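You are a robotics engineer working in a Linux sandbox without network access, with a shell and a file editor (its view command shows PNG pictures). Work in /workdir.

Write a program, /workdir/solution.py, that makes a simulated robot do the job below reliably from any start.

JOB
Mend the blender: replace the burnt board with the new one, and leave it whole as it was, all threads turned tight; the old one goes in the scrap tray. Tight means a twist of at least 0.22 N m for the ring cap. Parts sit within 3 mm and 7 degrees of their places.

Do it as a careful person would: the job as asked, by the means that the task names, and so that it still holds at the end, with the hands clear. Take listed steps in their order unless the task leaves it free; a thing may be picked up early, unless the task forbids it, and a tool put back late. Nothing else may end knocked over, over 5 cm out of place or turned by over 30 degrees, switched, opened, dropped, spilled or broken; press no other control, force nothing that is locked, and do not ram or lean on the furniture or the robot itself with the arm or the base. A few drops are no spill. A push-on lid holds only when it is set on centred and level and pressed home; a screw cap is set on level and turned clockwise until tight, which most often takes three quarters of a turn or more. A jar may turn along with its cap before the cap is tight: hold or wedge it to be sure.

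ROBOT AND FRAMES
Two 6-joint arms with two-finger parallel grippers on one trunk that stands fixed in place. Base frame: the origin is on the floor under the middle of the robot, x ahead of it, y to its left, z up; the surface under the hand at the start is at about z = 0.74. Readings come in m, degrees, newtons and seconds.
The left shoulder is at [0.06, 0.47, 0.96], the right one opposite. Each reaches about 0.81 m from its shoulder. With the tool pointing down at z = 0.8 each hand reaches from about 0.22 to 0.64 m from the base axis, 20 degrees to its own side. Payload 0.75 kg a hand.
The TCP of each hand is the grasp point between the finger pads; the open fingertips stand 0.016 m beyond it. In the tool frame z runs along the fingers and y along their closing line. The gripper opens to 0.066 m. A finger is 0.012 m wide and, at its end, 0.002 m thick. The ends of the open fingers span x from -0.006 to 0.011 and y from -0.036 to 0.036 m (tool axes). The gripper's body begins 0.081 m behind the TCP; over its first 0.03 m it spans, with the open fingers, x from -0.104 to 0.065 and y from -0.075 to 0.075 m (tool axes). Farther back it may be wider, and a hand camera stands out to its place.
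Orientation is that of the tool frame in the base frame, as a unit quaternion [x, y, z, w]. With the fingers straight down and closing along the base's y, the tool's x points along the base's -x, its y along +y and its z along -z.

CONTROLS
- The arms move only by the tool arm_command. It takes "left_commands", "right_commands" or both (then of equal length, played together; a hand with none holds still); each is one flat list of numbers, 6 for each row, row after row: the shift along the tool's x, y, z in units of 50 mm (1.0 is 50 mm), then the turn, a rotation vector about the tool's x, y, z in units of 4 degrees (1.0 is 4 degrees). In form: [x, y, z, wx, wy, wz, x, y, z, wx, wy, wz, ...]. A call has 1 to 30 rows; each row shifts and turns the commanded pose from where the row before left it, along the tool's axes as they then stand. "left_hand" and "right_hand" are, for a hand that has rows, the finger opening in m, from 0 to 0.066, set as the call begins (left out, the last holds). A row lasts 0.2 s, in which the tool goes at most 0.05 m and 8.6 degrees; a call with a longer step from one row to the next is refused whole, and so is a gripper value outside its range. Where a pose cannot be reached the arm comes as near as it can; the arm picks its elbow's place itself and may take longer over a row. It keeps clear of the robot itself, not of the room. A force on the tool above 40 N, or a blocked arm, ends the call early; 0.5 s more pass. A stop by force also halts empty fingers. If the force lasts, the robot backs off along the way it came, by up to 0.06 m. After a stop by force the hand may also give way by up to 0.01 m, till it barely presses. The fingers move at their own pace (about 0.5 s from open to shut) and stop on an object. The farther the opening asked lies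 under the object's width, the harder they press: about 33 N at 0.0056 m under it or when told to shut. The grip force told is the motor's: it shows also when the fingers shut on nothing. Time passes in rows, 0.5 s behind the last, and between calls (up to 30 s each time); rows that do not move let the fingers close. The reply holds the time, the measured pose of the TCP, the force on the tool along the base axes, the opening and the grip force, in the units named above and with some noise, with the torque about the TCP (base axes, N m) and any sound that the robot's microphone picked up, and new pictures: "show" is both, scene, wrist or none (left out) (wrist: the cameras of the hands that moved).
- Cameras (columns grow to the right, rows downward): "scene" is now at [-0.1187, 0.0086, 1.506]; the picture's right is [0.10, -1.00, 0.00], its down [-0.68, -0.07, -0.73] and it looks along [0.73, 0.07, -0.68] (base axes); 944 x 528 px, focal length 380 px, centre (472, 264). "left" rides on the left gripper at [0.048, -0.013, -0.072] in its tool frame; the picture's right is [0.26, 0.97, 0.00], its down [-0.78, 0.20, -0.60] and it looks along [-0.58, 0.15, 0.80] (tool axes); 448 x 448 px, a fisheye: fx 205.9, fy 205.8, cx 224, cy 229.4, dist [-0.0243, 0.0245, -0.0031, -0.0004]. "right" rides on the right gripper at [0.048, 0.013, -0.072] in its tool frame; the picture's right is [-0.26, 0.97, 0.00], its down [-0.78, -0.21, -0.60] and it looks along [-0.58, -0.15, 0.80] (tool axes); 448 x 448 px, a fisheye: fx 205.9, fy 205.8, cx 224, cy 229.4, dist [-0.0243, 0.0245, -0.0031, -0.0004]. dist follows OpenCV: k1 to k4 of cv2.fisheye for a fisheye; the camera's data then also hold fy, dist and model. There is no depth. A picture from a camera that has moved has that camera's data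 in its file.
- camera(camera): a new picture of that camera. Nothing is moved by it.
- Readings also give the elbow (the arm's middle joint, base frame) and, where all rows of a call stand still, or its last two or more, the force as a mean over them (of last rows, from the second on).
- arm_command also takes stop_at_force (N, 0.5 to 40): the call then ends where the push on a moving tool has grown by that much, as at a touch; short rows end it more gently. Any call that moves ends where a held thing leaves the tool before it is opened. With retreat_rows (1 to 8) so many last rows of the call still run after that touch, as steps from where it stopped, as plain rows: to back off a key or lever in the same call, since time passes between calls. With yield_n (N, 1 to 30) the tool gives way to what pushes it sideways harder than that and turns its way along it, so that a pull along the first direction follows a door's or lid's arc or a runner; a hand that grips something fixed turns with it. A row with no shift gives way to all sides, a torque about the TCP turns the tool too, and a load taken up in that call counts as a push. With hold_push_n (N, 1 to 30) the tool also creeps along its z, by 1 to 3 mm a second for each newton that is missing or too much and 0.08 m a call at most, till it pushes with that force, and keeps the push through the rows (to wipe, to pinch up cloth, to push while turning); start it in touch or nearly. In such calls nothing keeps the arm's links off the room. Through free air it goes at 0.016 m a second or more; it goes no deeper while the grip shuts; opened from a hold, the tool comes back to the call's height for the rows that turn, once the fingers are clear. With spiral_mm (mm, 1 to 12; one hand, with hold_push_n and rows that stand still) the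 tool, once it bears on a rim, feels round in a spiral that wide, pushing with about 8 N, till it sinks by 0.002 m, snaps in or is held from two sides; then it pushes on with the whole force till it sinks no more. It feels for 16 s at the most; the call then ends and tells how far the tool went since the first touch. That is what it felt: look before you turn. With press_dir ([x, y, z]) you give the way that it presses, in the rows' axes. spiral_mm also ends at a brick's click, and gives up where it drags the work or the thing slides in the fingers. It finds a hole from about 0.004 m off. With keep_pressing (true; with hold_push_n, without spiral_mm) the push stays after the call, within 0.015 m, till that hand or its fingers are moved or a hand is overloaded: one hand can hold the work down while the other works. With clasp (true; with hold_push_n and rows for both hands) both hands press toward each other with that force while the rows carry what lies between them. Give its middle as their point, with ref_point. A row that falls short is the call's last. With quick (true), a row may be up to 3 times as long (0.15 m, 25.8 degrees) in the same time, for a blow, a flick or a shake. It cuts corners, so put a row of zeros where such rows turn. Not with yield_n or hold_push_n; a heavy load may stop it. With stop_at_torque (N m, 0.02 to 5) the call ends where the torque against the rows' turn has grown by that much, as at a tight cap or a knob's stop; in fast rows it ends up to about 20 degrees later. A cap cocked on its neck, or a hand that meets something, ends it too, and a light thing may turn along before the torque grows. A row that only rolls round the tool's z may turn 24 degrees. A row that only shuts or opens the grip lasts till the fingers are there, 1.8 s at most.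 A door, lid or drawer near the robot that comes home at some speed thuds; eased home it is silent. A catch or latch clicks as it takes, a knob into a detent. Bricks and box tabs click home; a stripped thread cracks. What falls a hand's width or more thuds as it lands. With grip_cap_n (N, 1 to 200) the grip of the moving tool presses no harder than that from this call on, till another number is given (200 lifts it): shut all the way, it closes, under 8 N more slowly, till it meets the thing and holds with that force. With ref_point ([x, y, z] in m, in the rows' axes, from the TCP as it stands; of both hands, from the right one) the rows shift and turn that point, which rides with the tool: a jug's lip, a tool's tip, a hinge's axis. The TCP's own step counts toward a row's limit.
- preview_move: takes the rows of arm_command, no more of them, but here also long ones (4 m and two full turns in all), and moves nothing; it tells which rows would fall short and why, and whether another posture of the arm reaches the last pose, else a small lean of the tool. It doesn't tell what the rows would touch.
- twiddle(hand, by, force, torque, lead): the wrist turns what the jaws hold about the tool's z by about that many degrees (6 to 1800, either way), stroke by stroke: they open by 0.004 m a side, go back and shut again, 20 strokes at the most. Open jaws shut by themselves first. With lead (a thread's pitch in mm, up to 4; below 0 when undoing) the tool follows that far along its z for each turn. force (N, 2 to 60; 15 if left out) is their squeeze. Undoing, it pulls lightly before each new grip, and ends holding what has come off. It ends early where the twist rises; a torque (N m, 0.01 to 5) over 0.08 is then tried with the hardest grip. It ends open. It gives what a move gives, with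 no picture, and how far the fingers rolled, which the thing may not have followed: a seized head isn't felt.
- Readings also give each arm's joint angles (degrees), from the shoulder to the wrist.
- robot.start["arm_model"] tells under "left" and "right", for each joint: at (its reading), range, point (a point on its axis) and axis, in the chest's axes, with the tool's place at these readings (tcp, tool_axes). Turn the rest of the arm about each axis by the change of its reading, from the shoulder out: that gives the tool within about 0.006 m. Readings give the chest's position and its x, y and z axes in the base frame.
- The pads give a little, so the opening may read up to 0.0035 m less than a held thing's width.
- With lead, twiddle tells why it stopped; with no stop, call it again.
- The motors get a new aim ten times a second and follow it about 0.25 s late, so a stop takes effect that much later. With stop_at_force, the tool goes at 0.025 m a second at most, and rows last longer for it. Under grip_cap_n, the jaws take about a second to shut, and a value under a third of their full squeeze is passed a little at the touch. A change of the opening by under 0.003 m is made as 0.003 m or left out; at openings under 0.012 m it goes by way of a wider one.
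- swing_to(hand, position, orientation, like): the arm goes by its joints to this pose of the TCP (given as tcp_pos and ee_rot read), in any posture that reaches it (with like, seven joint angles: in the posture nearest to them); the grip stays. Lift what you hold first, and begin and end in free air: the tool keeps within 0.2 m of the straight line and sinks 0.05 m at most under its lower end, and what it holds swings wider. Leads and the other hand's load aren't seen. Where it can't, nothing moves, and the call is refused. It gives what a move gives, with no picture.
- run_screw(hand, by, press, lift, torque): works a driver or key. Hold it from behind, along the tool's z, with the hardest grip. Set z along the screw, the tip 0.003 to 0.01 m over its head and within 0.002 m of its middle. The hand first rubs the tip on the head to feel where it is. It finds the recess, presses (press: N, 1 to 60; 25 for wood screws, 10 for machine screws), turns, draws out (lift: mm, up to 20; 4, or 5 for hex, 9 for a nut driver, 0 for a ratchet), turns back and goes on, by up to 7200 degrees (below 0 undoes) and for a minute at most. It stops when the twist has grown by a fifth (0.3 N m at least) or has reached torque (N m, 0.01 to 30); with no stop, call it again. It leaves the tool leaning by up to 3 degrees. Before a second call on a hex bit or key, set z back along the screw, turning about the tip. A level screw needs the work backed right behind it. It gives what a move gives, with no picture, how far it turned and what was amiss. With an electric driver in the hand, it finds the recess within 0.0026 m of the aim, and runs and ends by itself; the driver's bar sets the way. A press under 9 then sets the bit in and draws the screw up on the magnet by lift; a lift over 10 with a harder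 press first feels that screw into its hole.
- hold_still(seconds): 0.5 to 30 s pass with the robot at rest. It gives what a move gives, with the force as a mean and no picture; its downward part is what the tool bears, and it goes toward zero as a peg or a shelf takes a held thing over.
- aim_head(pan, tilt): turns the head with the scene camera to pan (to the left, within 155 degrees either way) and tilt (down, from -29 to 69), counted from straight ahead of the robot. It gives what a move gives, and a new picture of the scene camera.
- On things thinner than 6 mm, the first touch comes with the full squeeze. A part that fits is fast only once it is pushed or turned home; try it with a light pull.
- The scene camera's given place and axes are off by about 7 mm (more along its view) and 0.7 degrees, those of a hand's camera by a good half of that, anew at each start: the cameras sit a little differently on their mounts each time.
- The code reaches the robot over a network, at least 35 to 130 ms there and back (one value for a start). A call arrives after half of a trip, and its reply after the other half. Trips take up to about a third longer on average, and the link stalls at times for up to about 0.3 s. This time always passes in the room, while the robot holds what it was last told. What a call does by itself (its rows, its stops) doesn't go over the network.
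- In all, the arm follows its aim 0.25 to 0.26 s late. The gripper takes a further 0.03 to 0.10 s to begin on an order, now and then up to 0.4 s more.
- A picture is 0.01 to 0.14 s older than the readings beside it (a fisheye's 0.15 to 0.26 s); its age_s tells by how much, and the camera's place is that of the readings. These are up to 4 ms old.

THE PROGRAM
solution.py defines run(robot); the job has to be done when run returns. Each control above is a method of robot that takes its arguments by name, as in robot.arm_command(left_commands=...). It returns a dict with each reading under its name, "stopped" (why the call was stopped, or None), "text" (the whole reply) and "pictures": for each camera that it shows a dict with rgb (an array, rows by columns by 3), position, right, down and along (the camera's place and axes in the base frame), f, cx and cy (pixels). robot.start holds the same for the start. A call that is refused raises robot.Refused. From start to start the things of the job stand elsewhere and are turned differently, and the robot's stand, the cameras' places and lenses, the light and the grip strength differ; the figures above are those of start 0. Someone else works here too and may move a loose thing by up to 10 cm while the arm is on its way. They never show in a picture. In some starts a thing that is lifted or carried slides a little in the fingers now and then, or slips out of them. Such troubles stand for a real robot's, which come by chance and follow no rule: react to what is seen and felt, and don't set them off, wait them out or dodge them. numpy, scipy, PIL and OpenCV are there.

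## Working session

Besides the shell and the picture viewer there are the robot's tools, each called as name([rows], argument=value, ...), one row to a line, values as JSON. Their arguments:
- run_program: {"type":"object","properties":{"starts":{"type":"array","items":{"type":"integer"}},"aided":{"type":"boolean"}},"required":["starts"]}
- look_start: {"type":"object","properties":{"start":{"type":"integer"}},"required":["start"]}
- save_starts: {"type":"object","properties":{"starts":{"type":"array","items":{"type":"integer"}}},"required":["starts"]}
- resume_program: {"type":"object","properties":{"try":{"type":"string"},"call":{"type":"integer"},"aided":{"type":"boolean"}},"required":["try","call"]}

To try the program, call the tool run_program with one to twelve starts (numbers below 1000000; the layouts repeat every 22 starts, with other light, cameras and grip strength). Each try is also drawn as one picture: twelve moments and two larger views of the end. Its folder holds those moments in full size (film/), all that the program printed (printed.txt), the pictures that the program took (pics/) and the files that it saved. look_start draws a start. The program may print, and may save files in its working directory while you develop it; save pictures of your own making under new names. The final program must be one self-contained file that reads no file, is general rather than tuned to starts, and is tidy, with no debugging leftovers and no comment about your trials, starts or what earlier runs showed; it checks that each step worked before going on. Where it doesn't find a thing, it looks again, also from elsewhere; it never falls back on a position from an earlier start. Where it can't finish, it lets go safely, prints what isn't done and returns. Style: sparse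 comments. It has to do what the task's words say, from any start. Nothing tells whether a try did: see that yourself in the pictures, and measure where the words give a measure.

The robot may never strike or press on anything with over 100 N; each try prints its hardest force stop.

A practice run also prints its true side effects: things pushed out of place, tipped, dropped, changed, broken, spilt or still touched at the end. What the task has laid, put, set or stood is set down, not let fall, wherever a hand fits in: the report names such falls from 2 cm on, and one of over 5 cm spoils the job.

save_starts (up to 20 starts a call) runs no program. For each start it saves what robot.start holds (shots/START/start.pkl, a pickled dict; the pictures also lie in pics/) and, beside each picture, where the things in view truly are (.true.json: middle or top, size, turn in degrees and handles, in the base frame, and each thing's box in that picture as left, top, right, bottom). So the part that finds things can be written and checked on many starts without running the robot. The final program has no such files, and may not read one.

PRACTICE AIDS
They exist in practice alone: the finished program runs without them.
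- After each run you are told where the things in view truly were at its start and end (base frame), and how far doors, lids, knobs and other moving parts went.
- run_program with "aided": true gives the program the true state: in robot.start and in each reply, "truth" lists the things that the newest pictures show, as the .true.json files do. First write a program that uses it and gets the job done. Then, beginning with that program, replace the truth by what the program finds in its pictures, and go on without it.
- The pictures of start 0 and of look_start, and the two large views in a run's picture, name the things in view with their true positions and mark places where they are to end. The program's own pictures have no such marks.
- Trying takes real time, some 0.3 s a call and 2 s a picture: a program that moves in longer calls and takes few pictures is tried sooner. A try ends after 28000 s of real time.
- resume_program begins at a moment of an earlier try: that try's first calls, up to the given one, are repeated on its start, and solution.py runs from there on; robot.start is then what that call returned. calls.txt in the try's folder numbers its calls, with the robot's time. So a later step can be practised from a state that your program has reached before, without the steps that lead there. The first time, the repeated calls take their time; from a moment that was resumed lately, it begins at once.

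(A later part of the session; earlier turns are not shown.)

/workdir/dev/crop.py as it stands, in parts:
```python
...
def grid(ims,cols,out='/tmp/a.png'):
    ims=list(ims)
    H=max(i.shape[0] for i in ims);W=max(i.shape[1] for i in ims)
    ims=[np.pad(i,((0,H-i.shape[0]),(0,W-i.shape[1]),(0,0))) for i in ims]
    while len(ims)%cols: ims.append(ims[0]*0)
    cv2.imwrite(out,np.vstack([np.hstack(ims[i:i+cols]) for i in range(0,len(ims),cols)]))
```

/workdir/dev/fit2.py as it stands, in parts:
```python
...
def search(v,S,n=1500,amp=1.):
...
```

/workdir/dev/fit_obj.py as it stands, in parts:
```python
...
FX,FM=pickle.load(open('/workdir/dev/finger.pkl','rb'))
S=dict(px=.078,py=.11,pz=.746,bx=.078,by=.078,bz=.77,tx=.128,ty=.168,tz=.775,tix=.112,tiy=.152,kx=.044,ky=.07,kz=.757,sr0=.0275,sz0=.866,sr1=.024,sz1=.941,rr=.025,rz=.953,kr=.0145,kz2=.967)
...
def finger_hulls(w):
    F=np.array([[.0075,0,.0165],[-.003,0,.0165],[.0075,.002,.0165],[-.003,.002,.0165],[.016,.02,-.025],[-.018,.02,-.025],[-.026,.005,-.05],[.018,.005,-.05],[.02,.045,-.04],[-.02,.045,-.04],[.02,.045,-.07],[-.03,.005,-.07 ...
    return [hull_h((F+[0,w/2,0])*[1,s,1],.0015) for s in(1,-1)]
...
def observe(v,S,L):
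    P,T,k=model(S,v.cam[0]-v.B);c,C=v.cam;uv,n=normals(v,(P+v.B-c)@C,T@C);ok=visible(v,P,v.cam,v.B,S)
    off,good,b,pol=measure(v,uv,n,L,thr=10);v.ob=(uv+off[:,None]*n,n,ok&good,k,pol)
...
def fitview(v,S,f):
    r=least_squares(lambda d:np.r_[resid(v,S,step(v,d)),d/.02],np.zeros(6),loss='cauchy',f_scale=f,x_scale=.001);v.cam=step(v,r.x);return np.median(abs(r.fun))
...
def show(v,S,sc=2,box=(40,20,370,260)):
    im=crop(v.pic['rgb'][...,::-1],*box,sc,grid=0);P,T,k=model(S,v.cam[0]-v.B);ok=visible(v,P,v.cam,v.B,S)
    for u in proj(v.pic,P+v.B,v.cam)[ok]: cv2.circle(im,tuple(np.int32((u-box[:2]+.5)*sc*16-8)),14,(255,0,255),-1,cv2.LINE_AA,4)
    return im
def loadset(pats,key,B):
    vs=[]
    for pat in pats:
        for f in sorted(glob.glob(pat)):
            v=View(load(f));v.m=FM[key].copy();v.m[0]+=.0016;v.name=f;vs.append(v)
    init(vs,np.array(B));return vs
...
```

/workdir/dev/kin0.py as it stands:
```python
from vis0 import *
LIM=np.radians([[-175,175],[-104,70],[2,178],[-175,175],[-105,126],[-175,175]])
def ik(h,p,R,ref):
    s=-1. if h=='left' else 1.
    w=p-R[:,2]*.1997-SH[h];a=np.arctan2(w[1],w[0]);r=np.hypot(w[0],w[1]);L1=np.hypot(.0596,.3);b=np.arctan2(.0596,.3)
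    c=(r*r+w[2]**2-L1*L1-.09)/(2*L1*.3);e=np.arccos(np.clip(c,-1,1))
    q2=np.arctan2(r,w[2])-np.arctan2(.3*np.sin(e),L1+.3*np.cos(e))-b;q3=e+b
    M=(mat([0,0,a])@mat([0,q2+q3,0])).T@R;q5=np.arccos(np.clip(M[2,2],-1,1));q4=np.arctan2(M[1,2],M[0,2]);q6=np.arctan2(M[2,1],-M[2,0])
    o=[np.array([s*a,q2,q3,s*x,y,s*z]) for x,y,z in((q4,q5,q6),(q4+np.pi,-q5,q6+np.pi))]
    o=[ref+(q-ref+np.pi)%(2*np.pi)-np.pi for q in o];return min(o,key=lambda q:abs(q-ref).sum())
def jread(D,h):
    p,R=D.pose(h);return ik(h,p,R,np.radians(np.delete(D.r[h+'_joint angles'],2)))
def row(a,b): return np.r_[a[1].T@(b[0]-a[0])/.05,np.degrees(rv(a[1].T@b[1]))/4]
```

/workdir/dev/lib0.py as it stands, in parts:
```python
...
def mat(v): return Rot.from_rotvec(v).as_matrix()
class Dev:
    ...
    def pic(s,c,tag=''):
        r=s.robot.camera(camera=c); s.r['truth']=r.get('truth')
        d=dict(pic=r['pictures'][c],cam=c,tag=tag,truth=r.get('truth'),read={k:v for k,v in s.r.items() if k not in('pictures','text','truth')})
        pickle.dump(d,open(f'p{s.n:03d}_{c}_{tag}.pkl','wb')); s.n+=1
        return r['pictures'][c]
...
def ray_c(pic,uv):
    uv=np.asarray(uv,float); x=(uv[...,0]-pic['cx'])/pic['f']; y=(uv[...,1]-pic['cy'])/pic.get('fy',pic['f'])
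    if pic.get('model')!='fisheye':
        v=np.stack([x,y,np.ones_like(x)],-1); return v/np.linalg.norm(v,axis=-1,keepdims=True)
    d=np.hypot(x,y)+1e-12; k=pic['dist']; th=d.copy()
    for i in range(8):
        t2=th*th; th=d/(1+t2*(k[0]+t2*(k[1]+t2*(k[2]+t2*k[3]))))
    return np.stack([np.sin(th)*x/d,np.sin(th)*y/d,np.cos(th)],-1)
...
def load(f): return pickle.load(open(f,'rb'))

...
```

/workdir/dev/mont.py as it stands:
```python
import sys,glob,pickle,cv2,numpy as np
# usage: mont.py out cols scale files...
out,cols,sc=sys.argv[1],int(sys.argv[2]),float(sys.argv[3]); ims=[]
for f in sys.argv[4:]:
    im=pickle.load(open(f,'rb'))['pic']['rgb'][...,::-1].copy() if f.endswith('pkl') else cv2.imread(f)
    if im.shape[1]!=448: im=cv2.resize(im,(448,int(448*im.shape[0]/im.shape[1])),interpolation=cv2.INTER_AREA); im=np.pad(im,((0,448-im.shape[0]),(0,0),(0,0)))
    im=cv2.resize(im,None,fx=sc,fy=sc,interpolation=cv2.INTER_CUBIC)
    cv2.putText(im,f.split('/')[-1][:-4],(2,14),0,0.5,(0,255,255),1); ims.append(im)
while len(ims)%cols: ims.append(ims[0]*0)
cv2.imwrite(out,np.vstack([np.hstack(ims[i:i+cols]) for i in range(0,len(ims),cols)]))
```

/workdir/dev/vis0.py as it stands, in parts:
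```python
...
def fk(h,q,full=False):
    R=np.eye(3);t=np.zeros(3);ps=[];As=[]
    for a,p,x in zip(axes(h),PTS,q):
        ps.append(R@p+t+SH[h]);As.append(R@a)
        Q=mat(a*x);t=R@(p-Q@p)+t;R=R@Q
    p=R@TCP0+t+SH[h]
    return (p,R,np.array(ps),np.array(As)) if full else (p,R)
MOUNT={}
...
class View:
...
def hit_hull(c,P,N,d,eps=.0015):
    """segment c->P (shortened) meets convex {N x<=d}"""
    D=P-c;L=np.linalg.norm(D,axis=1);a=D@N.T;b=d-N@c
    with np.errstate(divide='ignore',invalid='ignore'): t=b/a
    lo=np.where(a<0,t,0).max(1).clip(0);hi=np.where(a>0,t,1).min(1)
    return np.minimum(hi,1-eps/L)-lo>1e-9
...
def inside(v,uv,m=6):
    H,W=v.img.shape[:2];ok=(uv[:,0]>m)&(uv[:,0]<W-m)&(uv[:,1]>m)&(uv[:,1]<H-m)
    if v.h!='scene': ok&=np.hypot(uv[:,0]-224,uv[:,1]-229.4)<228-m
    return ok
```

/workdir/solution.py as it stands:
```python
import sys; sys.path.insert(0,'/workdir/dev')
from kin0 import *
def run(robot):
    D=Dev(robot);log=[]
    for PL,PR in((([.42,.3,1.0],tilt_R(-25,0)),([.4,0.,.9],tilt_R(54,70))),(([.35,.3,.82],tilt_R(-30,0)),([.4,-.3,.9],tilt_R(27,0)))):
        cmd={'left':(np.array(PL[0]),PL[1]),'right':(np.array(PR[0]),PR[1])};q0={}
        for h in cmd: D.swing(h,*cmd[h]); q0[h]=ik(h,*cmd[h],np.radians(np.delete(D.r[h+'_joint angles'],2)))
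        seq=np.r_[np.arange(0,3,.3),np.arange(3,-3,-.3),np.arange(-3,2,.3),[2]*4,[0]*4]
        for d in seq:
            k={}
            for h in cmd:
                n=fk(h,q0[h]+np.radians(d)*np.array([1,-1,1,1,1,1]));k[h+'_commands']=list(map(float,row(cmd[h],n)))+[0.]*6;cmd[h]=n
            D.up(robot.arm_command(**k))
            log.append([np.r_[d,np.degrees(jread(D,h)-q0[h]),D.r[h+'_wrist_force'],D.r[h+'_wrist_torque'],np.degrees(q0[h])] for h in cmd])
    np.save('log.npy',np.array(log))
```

```bash
cd /workdir/dev; python mont.py /tmp/a.png 3 1.2 ../runs/006_start6/p00{1,3,6}_* ../runs/006_start6/p01{0,5}_* ../runs/006_start6/p024*; cat ../runs/008_start6/solution.py; cat ../shots/6/*scene*.true.json 2>/dev/null | head -50; ls ../shots/6 ../shots/6/*
```

```text
import sys; sys.path.insert(0,'/workdir/dev')
from lib0 import *
def run(robot):
    D=Dev(robot); N=('top knob','ring cap','handle shell','blender body')
    B=np.array([.42,.12,0])
    D.swing('right',[0.3,-0.4,1.1],DOWN)
    robot.aim_head(pan=8,tilt=48)
    L=np.array([0.06,-0.47,0]); u=(B-L)/np.linalg.norm(B-L); az=np.degrees(np.arctan2(u[1],u[0]))
    D.swing('right',B-0.075*u+[0,0,0.96],tilt_R(az,55))
    R=tilt_R(-44,0)
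    D.swing('left',B+[0,0,1.03],R)
    settle(D,'left',B+[0,0,1.0],R)
    D.pic('left','above'); D.pic('right','above')
    settle(D,'left',B+[0,0,.9725],R)
    D.pic('left','at'); D.say('at',names=N)
    D.grip('left',0.0,grip_cap_n=25); D.say('grip'); D.pic('left','grip'); D.pic('right','grip');D.say('grip',names=N)
    for i in range(8):
        D.rel('left',[0,0,.003],still=2); D.pic('right','pull') if i in(3,7) else 0; D.say('pull',names=N[:1])
    D.pic('left','pulled'); D.say('end',names=N)
../shots/6/start.pkl

../shots/6:
pics
start.pkl

../shots/6/pics:
000_left.json
000_left.png
000_left.true.json
000_right.json
000_right.png
000_right.true.json
000_scene.json
000_scene.png
000_scene.true.json
```

View /tmp/a.png

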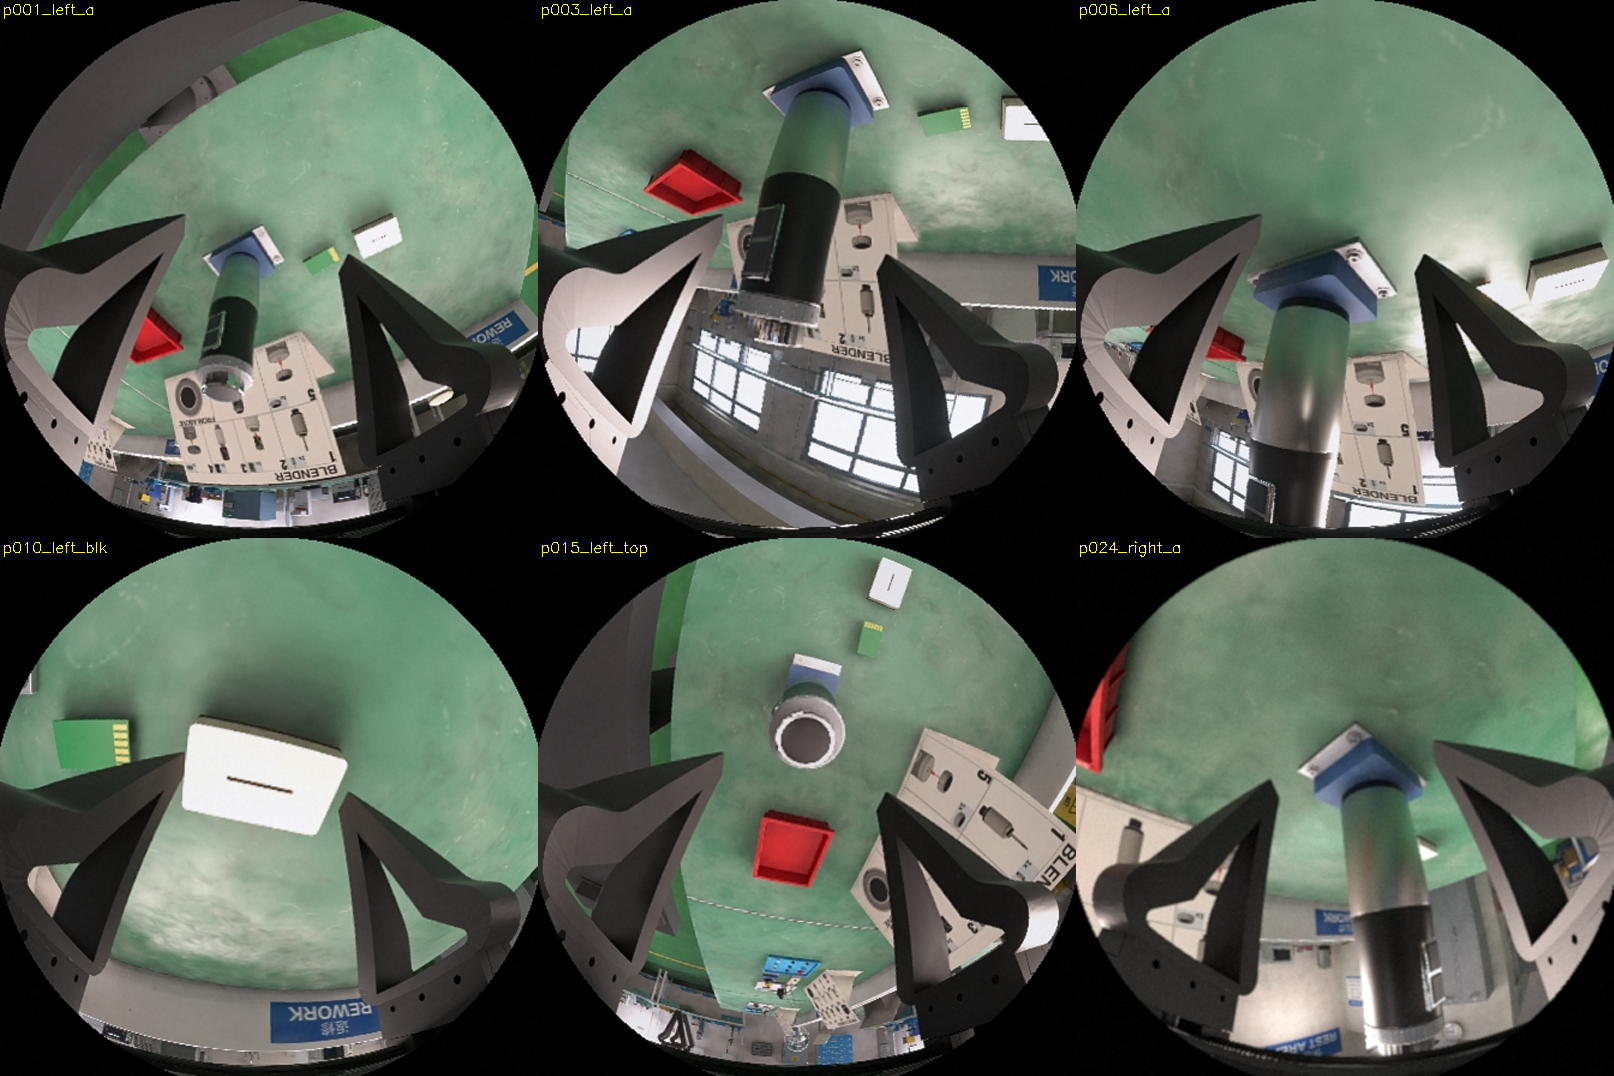

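```bash
cd /workdir/dev; cat fit3.py fit5.py; cat ../runs/010_start6/solution.py; ls /tmp/*.pkl; python - <<'E'
import pickle
d=pickle.load(open('/workdir/shots/6/start.pkl','rb'))
print(d.keys()); print(d['arm_model']); print(d['text'] if 'text' in d else '')
E
cat ../shots/6/pics/000_scene.true.json | tr -d ' \n' | cut -c1-2500
```

```text
from fit_obj import *
import fit2
S.update({'px':.067,'py':.107,'pz':.746,'bx':.067,'by':.075,'bz':.766,'tx':.124,'ty':.164,'tix':.108,'tiy':.148,'kx':.045,'ky':.070,'sr0':.028,'sr1':.0245,'rr':.0258,'kr':.0157})
def grav(v):
    p,R,ps,As=fk(v.h,v.q,True)
    ms=[((ps[1]+ps[2])/2,.8,1),((ps[2]+ps[3])/2,.5,2),(ps[4],.5,3),(ps[4]+(p-ps[4])*.45,.9,5)]
    return np.array([sum(m*9.81*np.cross(c-ps[j],[0,0,-1])@As[j] for c,m,k in ms if k>=j) for j in range(6)])
def campred(v,x):
    vv=v.m;v.m=vv.copy();v.m[:6]+=x[6:12];o=campose(v,x[:6]+x[12:18]*v.g);v.m=vv;return o
def err(v,x):
    c,C=campred(v,x);w=rv(v.cam[1]@C.T);pt=c+C@np.array([0,0,.09]);return np.r_[v.cam[0]+v.cam[1]@np.array([0,0,.09])-pt,w]
def kinfit(A,gs=.01):
    for v in A: v.g=grav(v)
    sg=np.r_[[.001]*3,[.004]*3]
    r=least_squares(lambda x:np.r_[np.concatenate([err(v,x)/sg for v in A]),x[:6]/.1,x[6:9]/.002,x[9:12]/.007,x[12:]/gs],np.zeros(18),loss='cauchy',x_scale=.01)
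    return r.x
if __name__=='__main__':
  sets={}
  for s,B in((6,[.42,.12,0]),(17,[.37,.12,0]),(11,[.47,.17,0])):
    A=loadset([f'/workdir/runs/007_start{s}/*left_[atd]*']+(['/workdir/runs/006_start6/p00[1-8]*'] if s==6 else []),f'{s}left',B);sets[s]=A
    for v in A: fit2.search(v,S,1000)
    for rnd in range(2):
        for L,f in((4,1.),(2.5,.5)):
            for v in A: observe(v,S,L);fitview(v,S,f)
        x=kinfit(A)
        if rnd==0:
            for v in A: v.cam=campred(v,x);fit2.search(v,S,600,.4)
  allv=sum(sets.values(),[]);free=[k for k in S if k not in('tz','kz','sz1','kz2','sz0','rz')]
  for it in range(2):
    for v in allv: observe(v,S,2.5)
    for i in range(2):
        for v in allv: v.med=fitview(v,S,.4)
        fitshape(allv,S,free,.4)
  print({k:round(float(x),4) for k,x in S.items()})
  pickle.dump((sets,S),open('/tmp/A3.pkl','wb'))
  for s,A in sets.items():
    x=kinfit(A);print(s,'off',np.degrees(x[:6]).round(2),'mount',(x[6:12]*1000).round(1),'comp deg/Nm',np.degrees(x[12:]).round(2))
    for v in A:
        e=err(v,x);print('  ',v.name[-16:-4],np.degrees(v.q).round(),(e[:3]*1000).round(1),np.degrees(e[3:]).round(2),round(v.med,2)) if s!=11 else 0
from fit_obj import *
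from fit3 import grav
sets,S=pickle.load(open('/tmp/A3.pkl','rb'))
def true_tool(v,dm=np.zeros(6)):
    m=v.m[:6]+dm;c,C=MOUNT[v.h];R=v.cam[1]@(mat(m[3:])@C).T;return v.cam[0]-R@(c+m[:3]),R
def basis(v,kinds):
    p,R,ps,As=fk(v.h,v.q,True);J=np.array([np.r_[np.cross(a,p-o),a] for o,a in zip(ps,As)]).T
    cols=[];sg=[]
    def add(M,s): cols.append(M);sg.extend([s]*M.shape[1])
    add(J,.06)
    if 'base' in kinds: add(np.eye(6)[:,:3],.01)
    if 'brot' in kinds: add(np.array([np.r_[np.cross(a,p-ps[0]),a] for a in np.eye(3)[:2]]).T,.02)
    if 'grav' in kinds: add(J*grav(v),.01)
    if 'sin' in kinds: add(J*np.sin(v.q),.02);add(J*np.cos(v.q),.02)
    if 'sin2' in kinds: add(J*np.sin(2*v.q),.01);add(J*np.cos(2*v.q),.01)
    if 'wrot' in kinds: add(np.eye(6)[:,3:],.05)
    if 'trot' in kinds: add(np.vstack([np.zeros((3,3)),R]),.05)
    if 'link' in kinds: add(np.array([np.r_[(b-a)/np.linalg.norm(b-a),0,0,0] for a,b in((ps[1],ps[2]),(ps[2],ps[4]))]).T,.003)
    add(np.vstack([R,np.zeros((3,3))]),.003)
    return np.hstack(cols),np.array(sg)
W=np.r_[[1/.0005]*3,[1/.004]*3]
for kinds in([],['base'],['base','brot'],['grav'],['base','grav'],['sin'],['sin2'],['wrot'],['trot'],['base','wrot','trot'],['base','sin'],['base','sin','grav'],['base','sin','sin2','grav']):
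  print(kinds)
  for s,A in sets.items():
    A=A[:31]
    Bs=[basis(v,kinds)[0] for v in A];sg=basis(A[0],kinds)[1]
    x=np.zeros(len(sg))
    def res(x):
        o=[]
        for v,b in zip(A,Bs):
            p,R=true_tool(v);p0,R0=fk(v.h,v.q);p1,R1=fk(v.h,v.q+x[:6]);d=b[:,6:]@x[6:]
            o.append(np.r_[p-(v.p+p1-p0+d[:3]),rv(R@(mat(d[3:])@R1@R0.T@v.R).T)])
        return np.array(o)
    r=least_squares(lambda x:np.r_[(res(x)*W).ravel(),x/sg],x,x_scale=sg,loss='soft_l1');e=res(r.x)
    print('   ',s,round(r.cost,1),(np.sqrt((e[:7,:3]**2).mean())*1000).round(2),(np.sqrt((e[7:,:3]**2).mean())*1000).round(2),np.degrees(np.sqrt((e[:,3:]**2).mean())).round(2),np.degrees(r.x[:6]).round(1),(r.x[6:9]*1000).round(1),(r.x[-3:]*1000).round(1))
import sys; sys.path.insert(0,'/workdir/dev')
from kin0 import *
def run(robot):
    D=Dev(robot);log=[]
    for PL,PR in((([.42,.3,1.0],tilt_R(-25,0)),([.4,0.,.9],tilt_R(54,70))),(([.35,.3,.82],tilt_R(-30,0)),([.4,-.3,.9],tilt_R(27,0)))):
        cmd={'left':(np.array(PL[0]),PL[1]),'right':(np.array(PR[0]),PR[1])};q0={}
        for h in cmd: D.swing(h,*cmd[h]); q0[h]=ik(h,*cmd[h],np.radians(np.delete(D.r[h+'_joint angles'],2)))
        seq=np.r_[np.arange(0,3,.3),np.arange(3,-3,-.3),np.arange(-3,2,.3),[2]*4,[0]*4]
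        for d in seq:
            k={}
            for h in cmd:
                n=fk(h,q0[h]+np.radians(d)*np.array([1,-1,1,1,1,1]));k[h+'_commands']=list(map(float,row(cmd[h],n)))+[0.]*6;cmd[h]=n
            D.up(robot.arm_command(**k))
            log.append([np.r_[d,np.degrees(jread(D,h)-q0[h]),D.r[h+'_wrist_force'],D.r[h+'_wrist_torque'],np.degrees(q0[h])] for h in cmd])
    np.save('log.npy',np.array(log))
/tmp/A.pkl
/tmp/A2.pkl
/tmp/A3.pkl
dict_keys(['stopped', 'text', 't', 'left_tcp_pos', 'left_ee_rot', 'left_wrist_force', 'left_wrist_torque', 'left_grip_width', 'left_grip_force', 'left_joint angles', 'left_elbow', 'right_tcp_pos', 'right_ee_rot', 'right_wrist_force', 'right_wrist_torque', 'right_grip_width', 'right_grip_force', 'right_joint angles', 'right_elbow', 'chest position', 'chest axes', 'head pan, tilt', 'pictures', 'arm_model'])
{'left': {'at': [49.64, 4.07, 0.0, 78.16, 0.07, 98.39, 49.62], 'range': [[-175.0, 175.0], [-104.0, 70.0], [0.0, 0.0], [2.0, 178.0], [-175.0, 175.0], [-105.0, 126.0], [-175.0, 175.0]], 'point': [[0.06, 0.47, -0.048], [0.06, 0.47, 0.0], [0.06, 0.47, 0.0], [0.1122, 0.4085, 0.295], [0.2406, 0.2575, 0.3221], [0.3047, 0.182, 0.3356], [0.3039, 0.1828, 0.2309]], 'axis': [[0.0, 0.0, -1.0], [0.762, 0.6475, 0.0], [0.0, 0.0, 0.0], [0.762, 0.6475, 0.0], [-0.6416, 0.755, -0.1352], [0.7621, 0.6474, -0.0011], [0.0078, -0.0074, 0.9999]], 'slides': [False, False, False, False, False, False, False], 'tcp': [0.3032, 0.1835, 0.1359], 'tool_axes': [[-1.0, -0.0001, 0.007], [-0.0001, 1.0, 0.0074], [-0.007, 0.0074, -0.9999]]}, 'right': {'at': [60.6, 19.51, 0.0, 56.72, 0.02, 104.53, 60.52], 'range': [[-175.0, 175.0], [-104.0, 70.0], [0.0, 0.0], [2.0, 178.0], [-175.0, 175.0], [-105.0, 126.0], [-175.0, 175.0]], 'point': [[0.06, -0.47, -0.0481], [0.06, -0.47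, 0.0], [0.06, -0.47, 0.0], [0.1367, -0.3338, 0.2629], [0.2321, -0.1646, 0.3105], [0.2798, -0.0799, 0.3343], [0.2791, -0.0811, 0.2296]], 'axis': [[0.0, 0.0, 1.0], [-0.8712, 0.4909, 0.0], [0.0, 0.0, 0.0], [-0.8712, 0.4909, 0.0], [0.4768, 0.8462, 0.238], [-0.8713, 0.4908, 0.0003], [-0.0067, -0.0114, -0.9999]], 'slides': [False, False, False, False, False, False, False], 'tcp': [0.2785, -0.0822, 0.1346], 'tool_axes': [[-1.0, -0.0007, 0.006], [-0.0007, 0.9999, -0.0114], [-0.0059, -0.0114, -0.9999]]}}
t: 0.0
left_tcp_pos: [0.3032, 0.1834, 1.0959]
left_ee_rot: [0.0, 1.0, 0.004, -0.004]
left_wrist_force: [-0.4, -0.1, -0.4]
left_wrist_torque: [-0.03, 0.01, -0.02]
left_grip_width: 0.066
left_grip_force: 0.1
left_joint angles: [49.6, 4.1, 0.0, 78.2, 0.1, 98.4, 49.6]
left_elbow: [0.112, 0.409, 1.2551]
right_tcp_pos: [0.2785, -0.0822, 1.0945]
right_ee_rot: [0.0, 1.0, -0.006, -0.002]
right_wrist_force: [-0.2, 0.0, 0.7]
right_wrist_torque: [-0.01, 0.02, 0.02]
right_grip_width: 0.066
right_grip_force: 0.1
right_joint angles: [60.6, 19.5, 0.0, 56.7, 0.0, 104.5, 60.5]
right_elbow: [0.1371, -0.334, 1.2227]
chest position: [0.0001, 0.0001, 0.9598]
chest axes: [[1.0, 0.0, 0.0], [0.0, 1.0, 0.0], [0.0, 0.0, 1.0]]
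head pan, tilt: [15.9, 55.4]
{"time_s":0.0,"things":[{"name":"newboard","centre":[0.481,0.225,0.744],"size":[0.03,0.01,0.052],"yaw":4.0,"tilt":86,"foot_top_z":[0.737,0.751],"box":[458,219,479,231]},{"name":"handleshell","centre":[0.42,0.12,0.903],"size":[0.056,0.055,0.075],"yaw":-90.0,"tilt":0,"foot_top_z":[0.866,0.941],"box":[491,197,518,229]},{"name":"ringcap","centre":[0.42,0.12,0.947],"size":[0.05,0.05,0.012],"yaw":-90.0,"tilt":0,"foot_top_z":[0.941,0.953],"box":[493,185,518,204]},{"name":"topknob","centre":[0.42,0.12,0.96],"size":[0.038,0.038,0.013],"yaw":-90.0,"tilt":0,"foot_top_z":[0.954,0.967],"box":[497,180,515,197]},{"name":"scraptray","top":[0.46,-0.18,0.744],"size":[0.15,0.11],"yaw":-90.0},{"name":"blenderbody","centre":[0.42,0.12,0.854],"size":[0.057,0.057,0.217],"yaw":-90.0,"tilt":0,"foot_top_z":[0.746,0.963],"box":[490,221,516,254]},{"name":"scraptray","centre":[0.46,-0.18,0.757],"size":[0.16,0.12,0.035],"yaw":-90.0,"tilt":0,"foot_top_z":[0.74,0.775],"box":[586,230,665,293]},{"name":"boardblock","centre":[0.48,0.32,0.748],"size":[0.07,0.044,0.017],"yaw":-90.0,"tilt":0,"foot_top_z":[0.74,0.757],"box":[420,207,450,228]}]}
```

```bash
cd /workdir/dev; cat > cal6.py <<'E'
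from fit_obj import *
import fit2
sets,S2=pickle.load(open('/tmp/A3.pkl','rb'));S.update(S2)
def tool(v):
    c,C=MOUNT[v.h];R=v.cam[1]@(mat(v.m[3:6])@C).T;return v.cam[0]-R@(c+v.m[:3]),R
def kin(A):
    def res(x):
        o=[]
        for v in A:
            p,R=tool(v);p0,R0=fk(v.h,v.q);p1,R1=fk(v.h,v.q+x[:6])
            o.append(np.r_[(p-(v.p+p1-p0+x[6:9]))/.001,rv(R@(R1@R0.T@v.R).T)/.005])
        return np.r_[np.ravel(o),x/np.r_[[.03]*3,[.07]*3,[.008]*3]]
    r=least_squares(res,np.zeros(9),loss='soft_l1',x_scale=.01);print(r.fun[:-9].reshape(-1,6).round(1));return r.x
for key,pats in(('6right',['/workdir/runs/006_start6/p02[3-6]*','/workdir/runs/008_start6/*right*above*']),('6left',['/workdir/runs/006_start6/p00[1-8]*','/workdir/runs/006_start6/p01[4-8]*'])):
    A=loadset(pats,key,[.42,.12,0])
    for v in A:
        v.m[0]+=.00285-.0016;fit2.search(v,S,1500)
        for L,f in((4,1.),(2.5,.5),(2,.4)): observe(v,S,L);m=fitview(v,S,f)
    x=kin(A);print(key,np.round(x,5).tolist(),np.degrees(x[:6]).round(1),A[0].m)
    if key=='6right': grid([show(v,S) for v in A],3)
E
python cal6.py
```

```text
[ 0.2386 -3.0087  2.9262 -1.4568 -0.3263 -0.8238] 0.2371038057729589
[ 0.2509 -3.0543  2.9544 -1.4918 -0.2977 -0.8773] 0.22609503741239223
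[ 0.253  -3.0489  2.9495 -1.487  -0.2933 -0.906 ] 0.22509059192902442
[[ 0.8 -0.1  0.5  1.1  0.2  0.6]
 [ 4.6 15.4 -7.4 -4.8  0.3 -3.2]
 [-5.1 -4.3 -3.6 -3.4  0.4 -4.1]
 [ 0.5 -5.8  1.   3.8  1.4  1.9]
 [-4.6  4.1  1.7  0.6 -4.7  0. ]]
6right [0.01852, 0.00943, -0.00733, 0.00454, -0.00708, -0.0125, 0.0057, -0.02417, 0.00836] [ 1.1  0.5 -0.4  0.3 -0.4 -0.7] [-0.0022 -0.005   0.0026 -0.0026 -0.     -0.0038 -0.0424]
[-0.1984 -4.7622  4.1022  0.6696 -1.7253 -0.4799] 0.7229946390023764
[-0.1942 -4.333   3.4374  0.6723 -1.2441 -0.4819] 0.836915935117008
[-0.1181 -4.375   3.2073  0.5861 -0.9123 -0.1611] 0.8058235418409219
[[  2.8  -0.5  -6.2   1.7   2.7  -2. ]
 [  3.9  -3.7   3.1   1.8   7.8   0.6]
 [ -8.4   5.    2.6  -8.1  -2.8   0.4]
 [  0.4  -2.   -8.9   1.1   0.8  -0.1]
 [  1.1  -1.3  -8.9   0.3   0.6  -0.9]
 [  1.8   5.   10.3  -5.2  -6.4  -6.1]
 [ -2.1  14.2  19.3  -3.4  -1.1  -4.8]
 [ -2.5  -4.    0.2 -13.2  -1.    5.4]
 [  0.4  -0.3  -8.1   1.1   1.4  -0.5]
 [ -2.7   6.7   6.   -6.3  -0.9   1.9]
 [  0.3  -0.3  -7.4   0.4   1.4   0.3]
 [  0.2  -0.3  -7.    0.9   1.7   0. ]
 [ -3.9   2.   10.2  -8.1  -4.2   6.3]]
6left [-0.01027, -0.0099, 0.01023, 0.00858, -0.01152, -0.01466, -0.00267, -0.00181, 0.00731] [-0.6 -0.6  0.6  0.5 -0.7 -0.8] [ 0.0012  0.0015  0.0047  0.0008  0.0034 -0.0069  0.0638]
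```

View /tmp/a.png

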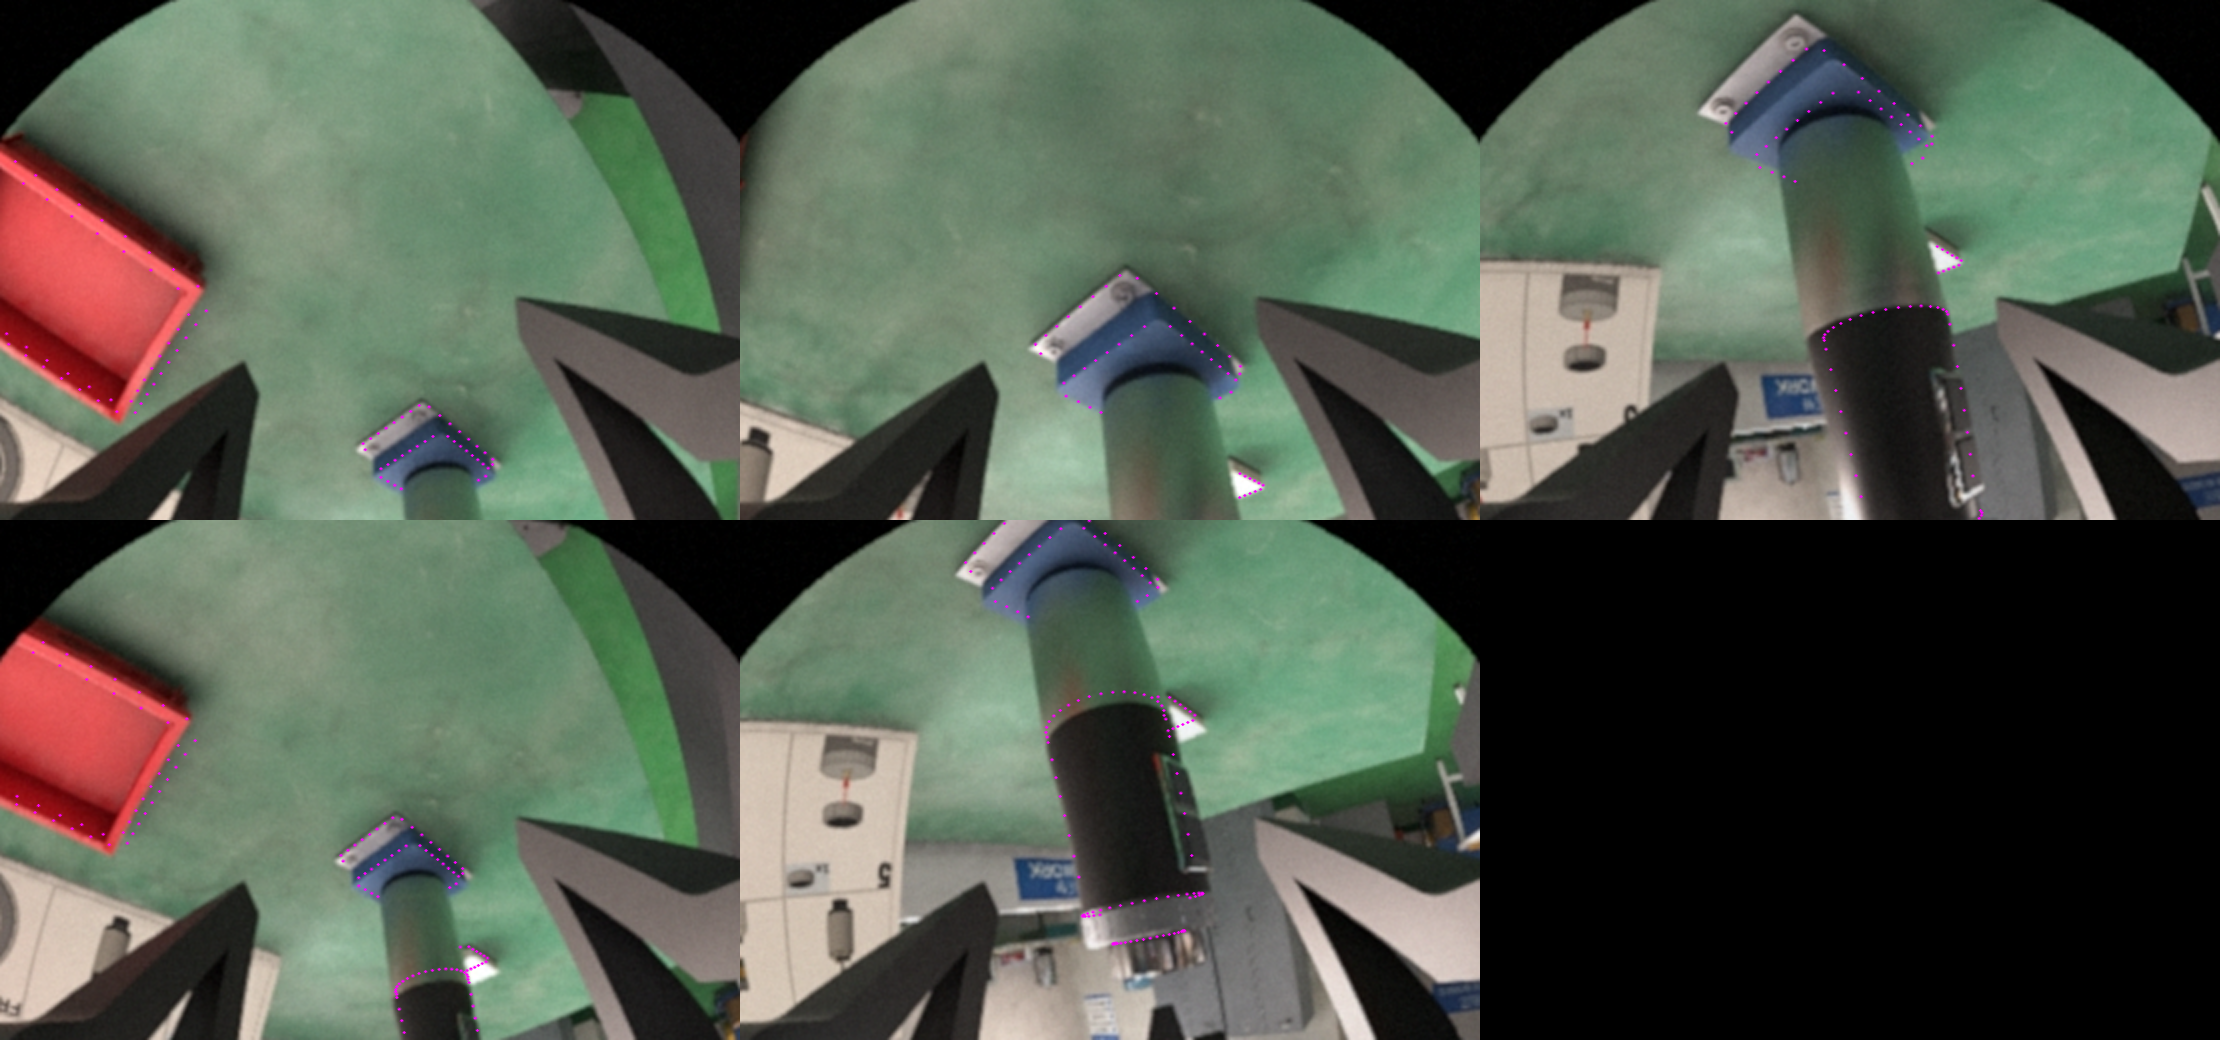

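```bash
cd /workdir/dev; python fit5.py 2>&1 | sed -n '5,8p;17,20p'; cat ../runs/007_start17/solution.py; cat > feat.py <<'E'
from vis0 import *
from fit_obj import finger_hulls,FM
import time
sift=cv2.SIFT_create(contrastThreshold=.012,nOctaveLayers=4)
def fmask(v):
    g=np.stack(np.meshgrid(np.arange(0,448,4.)+1.5,np.arange(0,448,4.)+1.5),-1).reshape(-1,2);c,C=MOUNT[v.h];c=c+v.m[:3]
    P=c+ray_c(v.pic,g)@C.T*.3;ok=inside(v,g,8)&(g[:,1]<400)
    for N,d in finger_hulls(v.w): ok&=~hit_hull(c,P,N,d+.003)
    return cv2.resize(ok.reshape(112,112).astype(np.uint8),(448,448),interpolation=cv2.INTER_NEAREST)
def feats(v):
    g=cv2.cvtColor(v.pic['rgb'],cv2.COLOR_RGB2GRAY);k,d=sift.detectAndCompute(g,fmask(v))
    v.uv=np.array([x.pt for x in k])-.25;v.sz=np.array([x.size for x in k]);v.ray=ray_c(v.pic,v.uv);v.des=np.sqrt(d/d.sum(1,keepdims=True))
def match(a,b):
    s=a.des@b.des.T;j=s.argmax(1);i=np.arange(len(j));top=np.partition(s,-2,axis=1)
    ok=(s.argmax(0)[j]==i)&(1-top[:,-1]<.6*(1-top[:,-2]))&(np.linalg.norm(a.uv-b.uv[j],axis=1)>6)
    return i[ok],j[ok]
def cam(v,x):
    p,R=fk(v.h,v.q+x[:6]);p0,R0=fk(v.h,v.q);R=R@R0.T@v.R;p=v.p+p-p0
    c,C=MOUNT[v.h];return p+R@(c+v.m[:3]+x[9:12]),R@mat(v.m[3:6]+x[6:9])@C
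def solve(A):
    pairs=[(i,j,*match(A[i],A[j])) for i in range(len(A)) for j in range(i)];pairs=[p for p in pairs if len(p[2])>12]
    print('pairs',len(pairs),'matches',sum(len(p[2]) for p in pairs))
    sg=np.r_[1e-4,.02,.02,.07,.07,.07,[.007]*3,[.001]*3]
    def res(x):
        cs=[cam(v,x) for v in A];o=[]
        for i,j,a,b in pairs:
            t=cs[i][0]-cs[j][0];u=A[i].ray[a]@cs[i][1].T;w=A[j].ray[b]@cs[j][1].T;tu=np.cross(t,u);tw=np.cross(t,w)
            o.append((tu*w).sum(1)/np.sqrt((tu**2+tw**2).sum(1))*206)
        return np.r_[np.concatenate(o),x/sg]
    x=np.zeros(12)
    for f in(5,1.5,.6):
        r=least_squares(res,x,loss='cauchy',f_scale=f,x_scale=sg);x=r.x
    print(np.degrees(x[:6]).round(2),np.degrees(x[6:9]).round(2),(x[9:]*1000).round(1),'med',np.median(abs(r.fun)).round(2),'sd',np.degrees(np.sqrt(np.diag(np.linalg.inv(r.jac.T@r.jac))))[:9].round(2));return x
def views(pats,key):
    vs=[]
    for pat in pats:
        for f in sorted(glob.glob(pat)):
            v=View(load(f));v.m=FM[key].copy();v.m[0]+=.00285;feats(v);vs.append(v)
    return vs
if __name__=='__main__':
  for s in(6,17,11):
    t=time.time();A=views([f'/workdir/runs/007_start{s}/*left_[atd]*'],f'{s}left');print(s,len(A),[len(v.uv) for v in A][:8])
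    solve(A[::2]);solve(A[1::2]);print(time.time()-t)
  A=views(['/workdir/runs/006_start6/p0*right*','/workdir/runs/008_start6/*right*above*'],'6right');print(solve(A).round(5).tolist())
  grid([v.pic['rgb'][...,::-1]*(.5+.5*fmask(v)[...,None]) for v in A[:4]],4)
E
python feat.py
```

```text
['base']
    6 61.6 1.09 0.29 0.23 [-0.  -0.5 -0.2  0.5  0.4 -0.5] [ 1.7  0.6 -4.8] [ 1.4 -0.  -1.4]
    17 76.3 1.24 0.36 0.27 [ 1.6  0.3 -0.5 -4.4 -3.7 -7.4] [-12.5  -2.4  -0.2] [1.4 0.2 0.5]
    11 121.0 2.06 0.33 0.38 [ 1.9 -0.4  0.9 -4.3  0.5  1.8] [ 6.8 -0.6 -0.9] [ 1.4  0.1 -2.4]
['base', 'grav']
    6 58.4 1.0 0.27 0.22 [-0.1  0.8 -0.8  0.5  0.  -0.5] [-0.6  2.  -0.9] [ 1.3 -0.1 -1.4]
    17 73.9 1.11 0.36 0.27 [ 1.6  1.1 -0.4 -4.4 -3.7 -7.5] [-13.9  -1.3   0.3] [ 1.4  0.2 -0.2]
    11 118.0 1.99 0.31 0.37 [ 1.8 -0.1  1.4 -4.3  0.5  1.8] [ 6.4 -0.7 -3.5] [ 1.3  0.1 -4.7]
import sys; sys.path.insert(0,'/workdir/dev')
from lib0 import *
def run(robot):
    D=Dev(robot)
    D.swing('right',[0.3,-0.4,1.1],DOWN)
    D.swing('left',[0.3,0.45,1.05],DOWN)
    robot.aim_head(pan=8,tilt=48); D.pic('scene')
    B=np.array(D.truth('top knob')['centre']); B[2]=0
    def shot(h,p,R,tag):
        try:
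            D.swing(h,p,R); D.rows(h,np.zeros((2,6))); D.pic(h,tag)
        except robot.Refused as e: print('refused',tag,e)
    for h,y in(('left',.35),('right',-.35)):
        D.swing(h,[0.3,y,0.85],DOWN)
        for g in(.05,.035,.02,.008,0,.03,.066):
            D.grip(h,g); D.rows(h,np.zeros((2,6))); D.pic(h,'g')
        D.swing(h,[0.3,y,1.05],DOWN)
    L=np.array([0.06,0.47,0]); u=(B-L)/np.linalg.norm(B-L); az=np.degrees(np.arctan2(u[1],u[0]))
    shot('left',B-0.15*u+[0,0,1.02],tilt_R(az,0),'a')
    shot('left',B-0.10*u+[0,0,0.95],tilt_R(az,10),'a')
    shot('left',B-0.10*u+[0,0,0.86],tilt_R(az,10),'a')
    shot('left',B-0.10*u+[0,0,0.95],tilt_R(az,10),'a')
    shot('left',B-0.07*u+[0,0,0.97],tilt_R(az,35),'a')
    shot('left',B+[0.0,0.18,0.92],tilt_R(-60,0),'a')
    shot('left',B+[0.0,0.12,1.03],tilt_R(-40,0),'a')
    for a,t in((0,0),(-45,0),(-90,0),(-45,0),(0,0),(45,0),(90,0),(0,0),(0,12),(0,0),(-90,12),(-90,0),(-45,15),(-45,0)):
        shot('left',B+[0,0,1.02],tilt_R(a,t),'top')
    for d in((.03,0,0),(0,0,0),(-.03,0,0),(0,0,0),(0,.03,0),(0,0,0),(0,-.03,0),(0,0,0),(0,0,.03),(0,0,0)):
        shot('left',B+[0,0,1.02]+d,tilt_R(0,0),'d')
6 31 [612, 672, 439, 631, 872, 516, 618, 690]
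pairs 111 matches 8165
[ 0.    0.22 -0.07  0.47 -0.05 -0.87] [-0.02  0.09 -0.  ] [-1.1  0.3 -0. ] med 0.23 sd [0.01 0.34 0.12 0.02 0.11 0.39 0.03 0.05 0.39]
pairs 104 matches 8297
[-0.   -0.99  0.09  0.59  0.11 -0.97] [-0.02  0.02  0.01] [-0.4  0.1 -0.2] med 0.22 sd [0.01 0.35 0.13 0.03 0.1  0.39 0.04 0.04 0.38]
5.386858224868774
17 31 [841, 822, 632, 768, 982, 613, 874, 830]
pairs 107 matches 6942
[ 0.    0.1  -0.34 -4.08 -3.59 -7.81] [-0.05 -0.03 -0.01] [-0.4  0.2  0. ] med 0.33 sd [0.01 0.31 0.24 0.04 0.22 0.39 0.03 0.05 0.38]
pairs 103 matches 7802
[ 0.   -0.13 -0.61 -3.96 -3.72 -8.32] [-0.08 -0.08 -0.04] [-0.2 -0.1 -3.9] med 0.33 sd [0.01 0.34 0.2  0.05 0.14 0.4  0.03 0.04 0.39]
6.821749210357666
11 31 [667, 718, 460, 684, 921, 472, 717, 710]
pairs 110 matches 10989
[-0.   -0.66  0.25 -3.93  1.05  0.98] [-0.04 -0.07 -0.02] [-0.2  0.1  0.7] med 0.2 sd [0.01 0.25 0.11 0.02 0.1  0.39 0.03 0.04 0.38]
pairs 104 matches 13008
[-0.    0.01 -0.02 -4.05  1.11  0.83] [-0.05 -0.05 -0.22] [-0.1  0.1  0.3] med 0.22 sd [0.01 0.25 0.1  0.03 0.08 0.96 0.03 0.03 0.96]
7.290085554122925
pairs 26 matches 1131
[ 0.   -0.1   0.11 -0.27  0.87 -0.49] [0.14 0.13 0.03] [-0.7 -0.7 -1.5] med 0.49 sd [0.01 0.45 0.38 0.07 0.28 0.42 0.08 0.2  0.41]
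[0.0, -0.00179, 0.00196, -0.00472, 0.01519, -0.00852, 0.00238, 0.00232, 0.0005, -0.00073, -0.00071, -0.00153][ WARN:0@20.730] global loadsave.cpp:1063 imwrite_ Unsupported depth image for selected encoder is fallbacked to CV_8U.
```

```bash
cd /workdir
cd dev; python - <<'E'
from kin0 import *
import pickle
for s in range(0,20,3):
    d=pickle.load(open(f'/workdir/shots/{s}/start.pkl','rb'))
    for h in('left','right'):
        q=np.radians(np.delete(d['arm_model'][h]['at'],2));p,R=fk(h,q)
        print(s,h,((p-d[h+'_tcp_pos'])*1000).round(1),np.degrees(rv(R@Rot.from_quat(d[h+'_ee_rot']).as_matrix().T)).round(2),d['chest position'],d['chest axes'][0])
L=np.load('/workdir/runs/010_start6/log.npy');print(L.shape)
for h,hi in(('left',0),('right',1)):
  for sl in(slice(0,55),slice(55,110)):
    X=L[sl,hi];sg=np.array([1,-1,1,1,1,1]);lag=X[:,1:7]-X[:,:1]*sg;T=[]
    for x in X:
        q=np.radians(x[13:19]+x[1:7]);p,R,ps,As=fk(h,q,True);J=np.array([np.r_[np.cross(a,p-o),a] for o,a in zip(ps,As)]).T;T.append(J.T@x[7:13])
    T=np.array(T)
    print(h,[tuple(np.polyfit(lag[:,j],T[:,j],1).round(2))+(np.corrcoef(lag[:,j],T[:,j])[0,1].round(2),) for j in range(6)])
E
```

```text
0 left [ 0.1 -0.1 -0. ] [ 0.02  0.01 -0.07] [-0.0002, -0.0001, 0.9599] [1.0, 0.0004, 0.0]
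0 right [-0.1  0.1  0. ] [-0.04 -0.02  0.01] [-0.0002, -0.0001, 0.9599] [1.0, 0.0004, 0.0]
3 left [-0.4  0.1  0. ] [ 0.01 -0.01 -0.08] [0.0001, 0.0, 0.96] [1.0, 0.0, 0.0]
3 right [-0.2 -0.1  0.1] [-0.02 -0.01  0.08] [0.0001, 0.0, 0.96] [1.0, 0.0, 0.0]
6 left [-0.   0.1 -0. ] [-0.03 -0.   -0.03] [0.0001, 0.0001, 0.9598] [1.0, 0.0, 0.0]
6 right [-0.1  0.   0.1] [0.04 0.16 0.08] [0.0001, 0.0001, 0.9598] [1.0, 0.0, 0.0]
9 left [-0.1 -0.1  0.2] [-0.   -0.03 -0.05] [-0.0, -0.0001, 0.9599] [1.0, 0.0004, 0.0]
9 right [-0.  -0.2  0.1] [ 0.02  0.06 -0.01] [-0.0, -0.0001, 0.9599] [1.0, 0.0004, 0.0]
12 left [-0.  -0.2  0. ] [ 0.02  0.07 -0.06] [-0.0, -0.0001, 0.9599] [1.0, 0.0, 0.0]
12 right [-0.2  0.1 -0. ] [0.04 0.05 0.07] [-0.0, -0.0001, 0.9599] [1.0, 0.0, 0.0]
15 left [-0. -0.  0.] [ 0.06  0.01 -0.03] [0.0001, 0.0001, 0.9599] [1.0, 0.0, 0.0]
15 right [ 0.   0.  -0.1] [ 0.03  0.02 -0.01] [0.0001, 0.0001, 0.9599] [1.0, 0.0, 0.0]
18 left [-0.1 -0.   0.2] [ 0.05  0.01 -0.09] [-0.0001, -0.0, 0.9601] [1.0, 0.0, 0.0]
18 right [-0.1  0.1  0.2] [-0.01 -0.03  0.05] [-0.0001, -0.0, 0.9601] [1.0, 0.0, 0.0]
(110, 2, 19)
left [(np.float64(0.99), np.float64(-0.0), np.float64(0.52)), (np.float64(-0.23), np.float64(0.46), np.float64(-0.38)), (np.float64(7.61), np.float64(-2.2), np.float64(0.79)), (np.float64(0.47), np.float64(0.03), np.float64(0.55)), (np.float64(4.47), np.float64(-0.37), np.float64(0.9)), (np.float64(0.05), np.float64(0.0), np.float64(0.29))]
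left [(np.float64(0.55), np.float64(-0.02), np.float64(0.43)), (np.float64(0.11), np.float64(0.16), np.float64(0.18)), (np.float64(5.99), np.float64(-1.5), np.float64(0.9)), (np.float64(0.23), np.float64(-0.01), np.float64(0.39)), (np.float64(4.11), np.float64(-0.14), np.float64(0.76)), (np.float64(0.07), np.float64(0.0), np.float64(0.26))]
right [(np.float64(0.91), np.float64(0.02), np.float64(0.33)), (np.float64(1.9), np.float64(-1.97), np.float64(0.98)), (np.float64(1.94), np.float64(-0.56), np.float64(0.85)), (np.float64(0.02), np.float64(-0.0), np.float64(0.16)), (np.float64(-0.0), np.float64(0.13), np.float64(-0.0)), (np.float64(0.07), np.float64(-0.01), np.float64(0.63))]
right [(np.float64(0.99), np.float64(-0.02), np.float64(0.6)), (np.float64(-0.08), np.float64(0.41), np.float64(-0.15)), (np.float64(6.91), np.float64(-2.1), np.float64(0.87)), (np.float64(0.6), np.float64(-0.01), np.float64(0.76)), (np.float64(4.93), np.float64(-0.18), np.float64(0.86)), (np.float64(0.05), np.float64(0.0), np.float64(0.3))]
```

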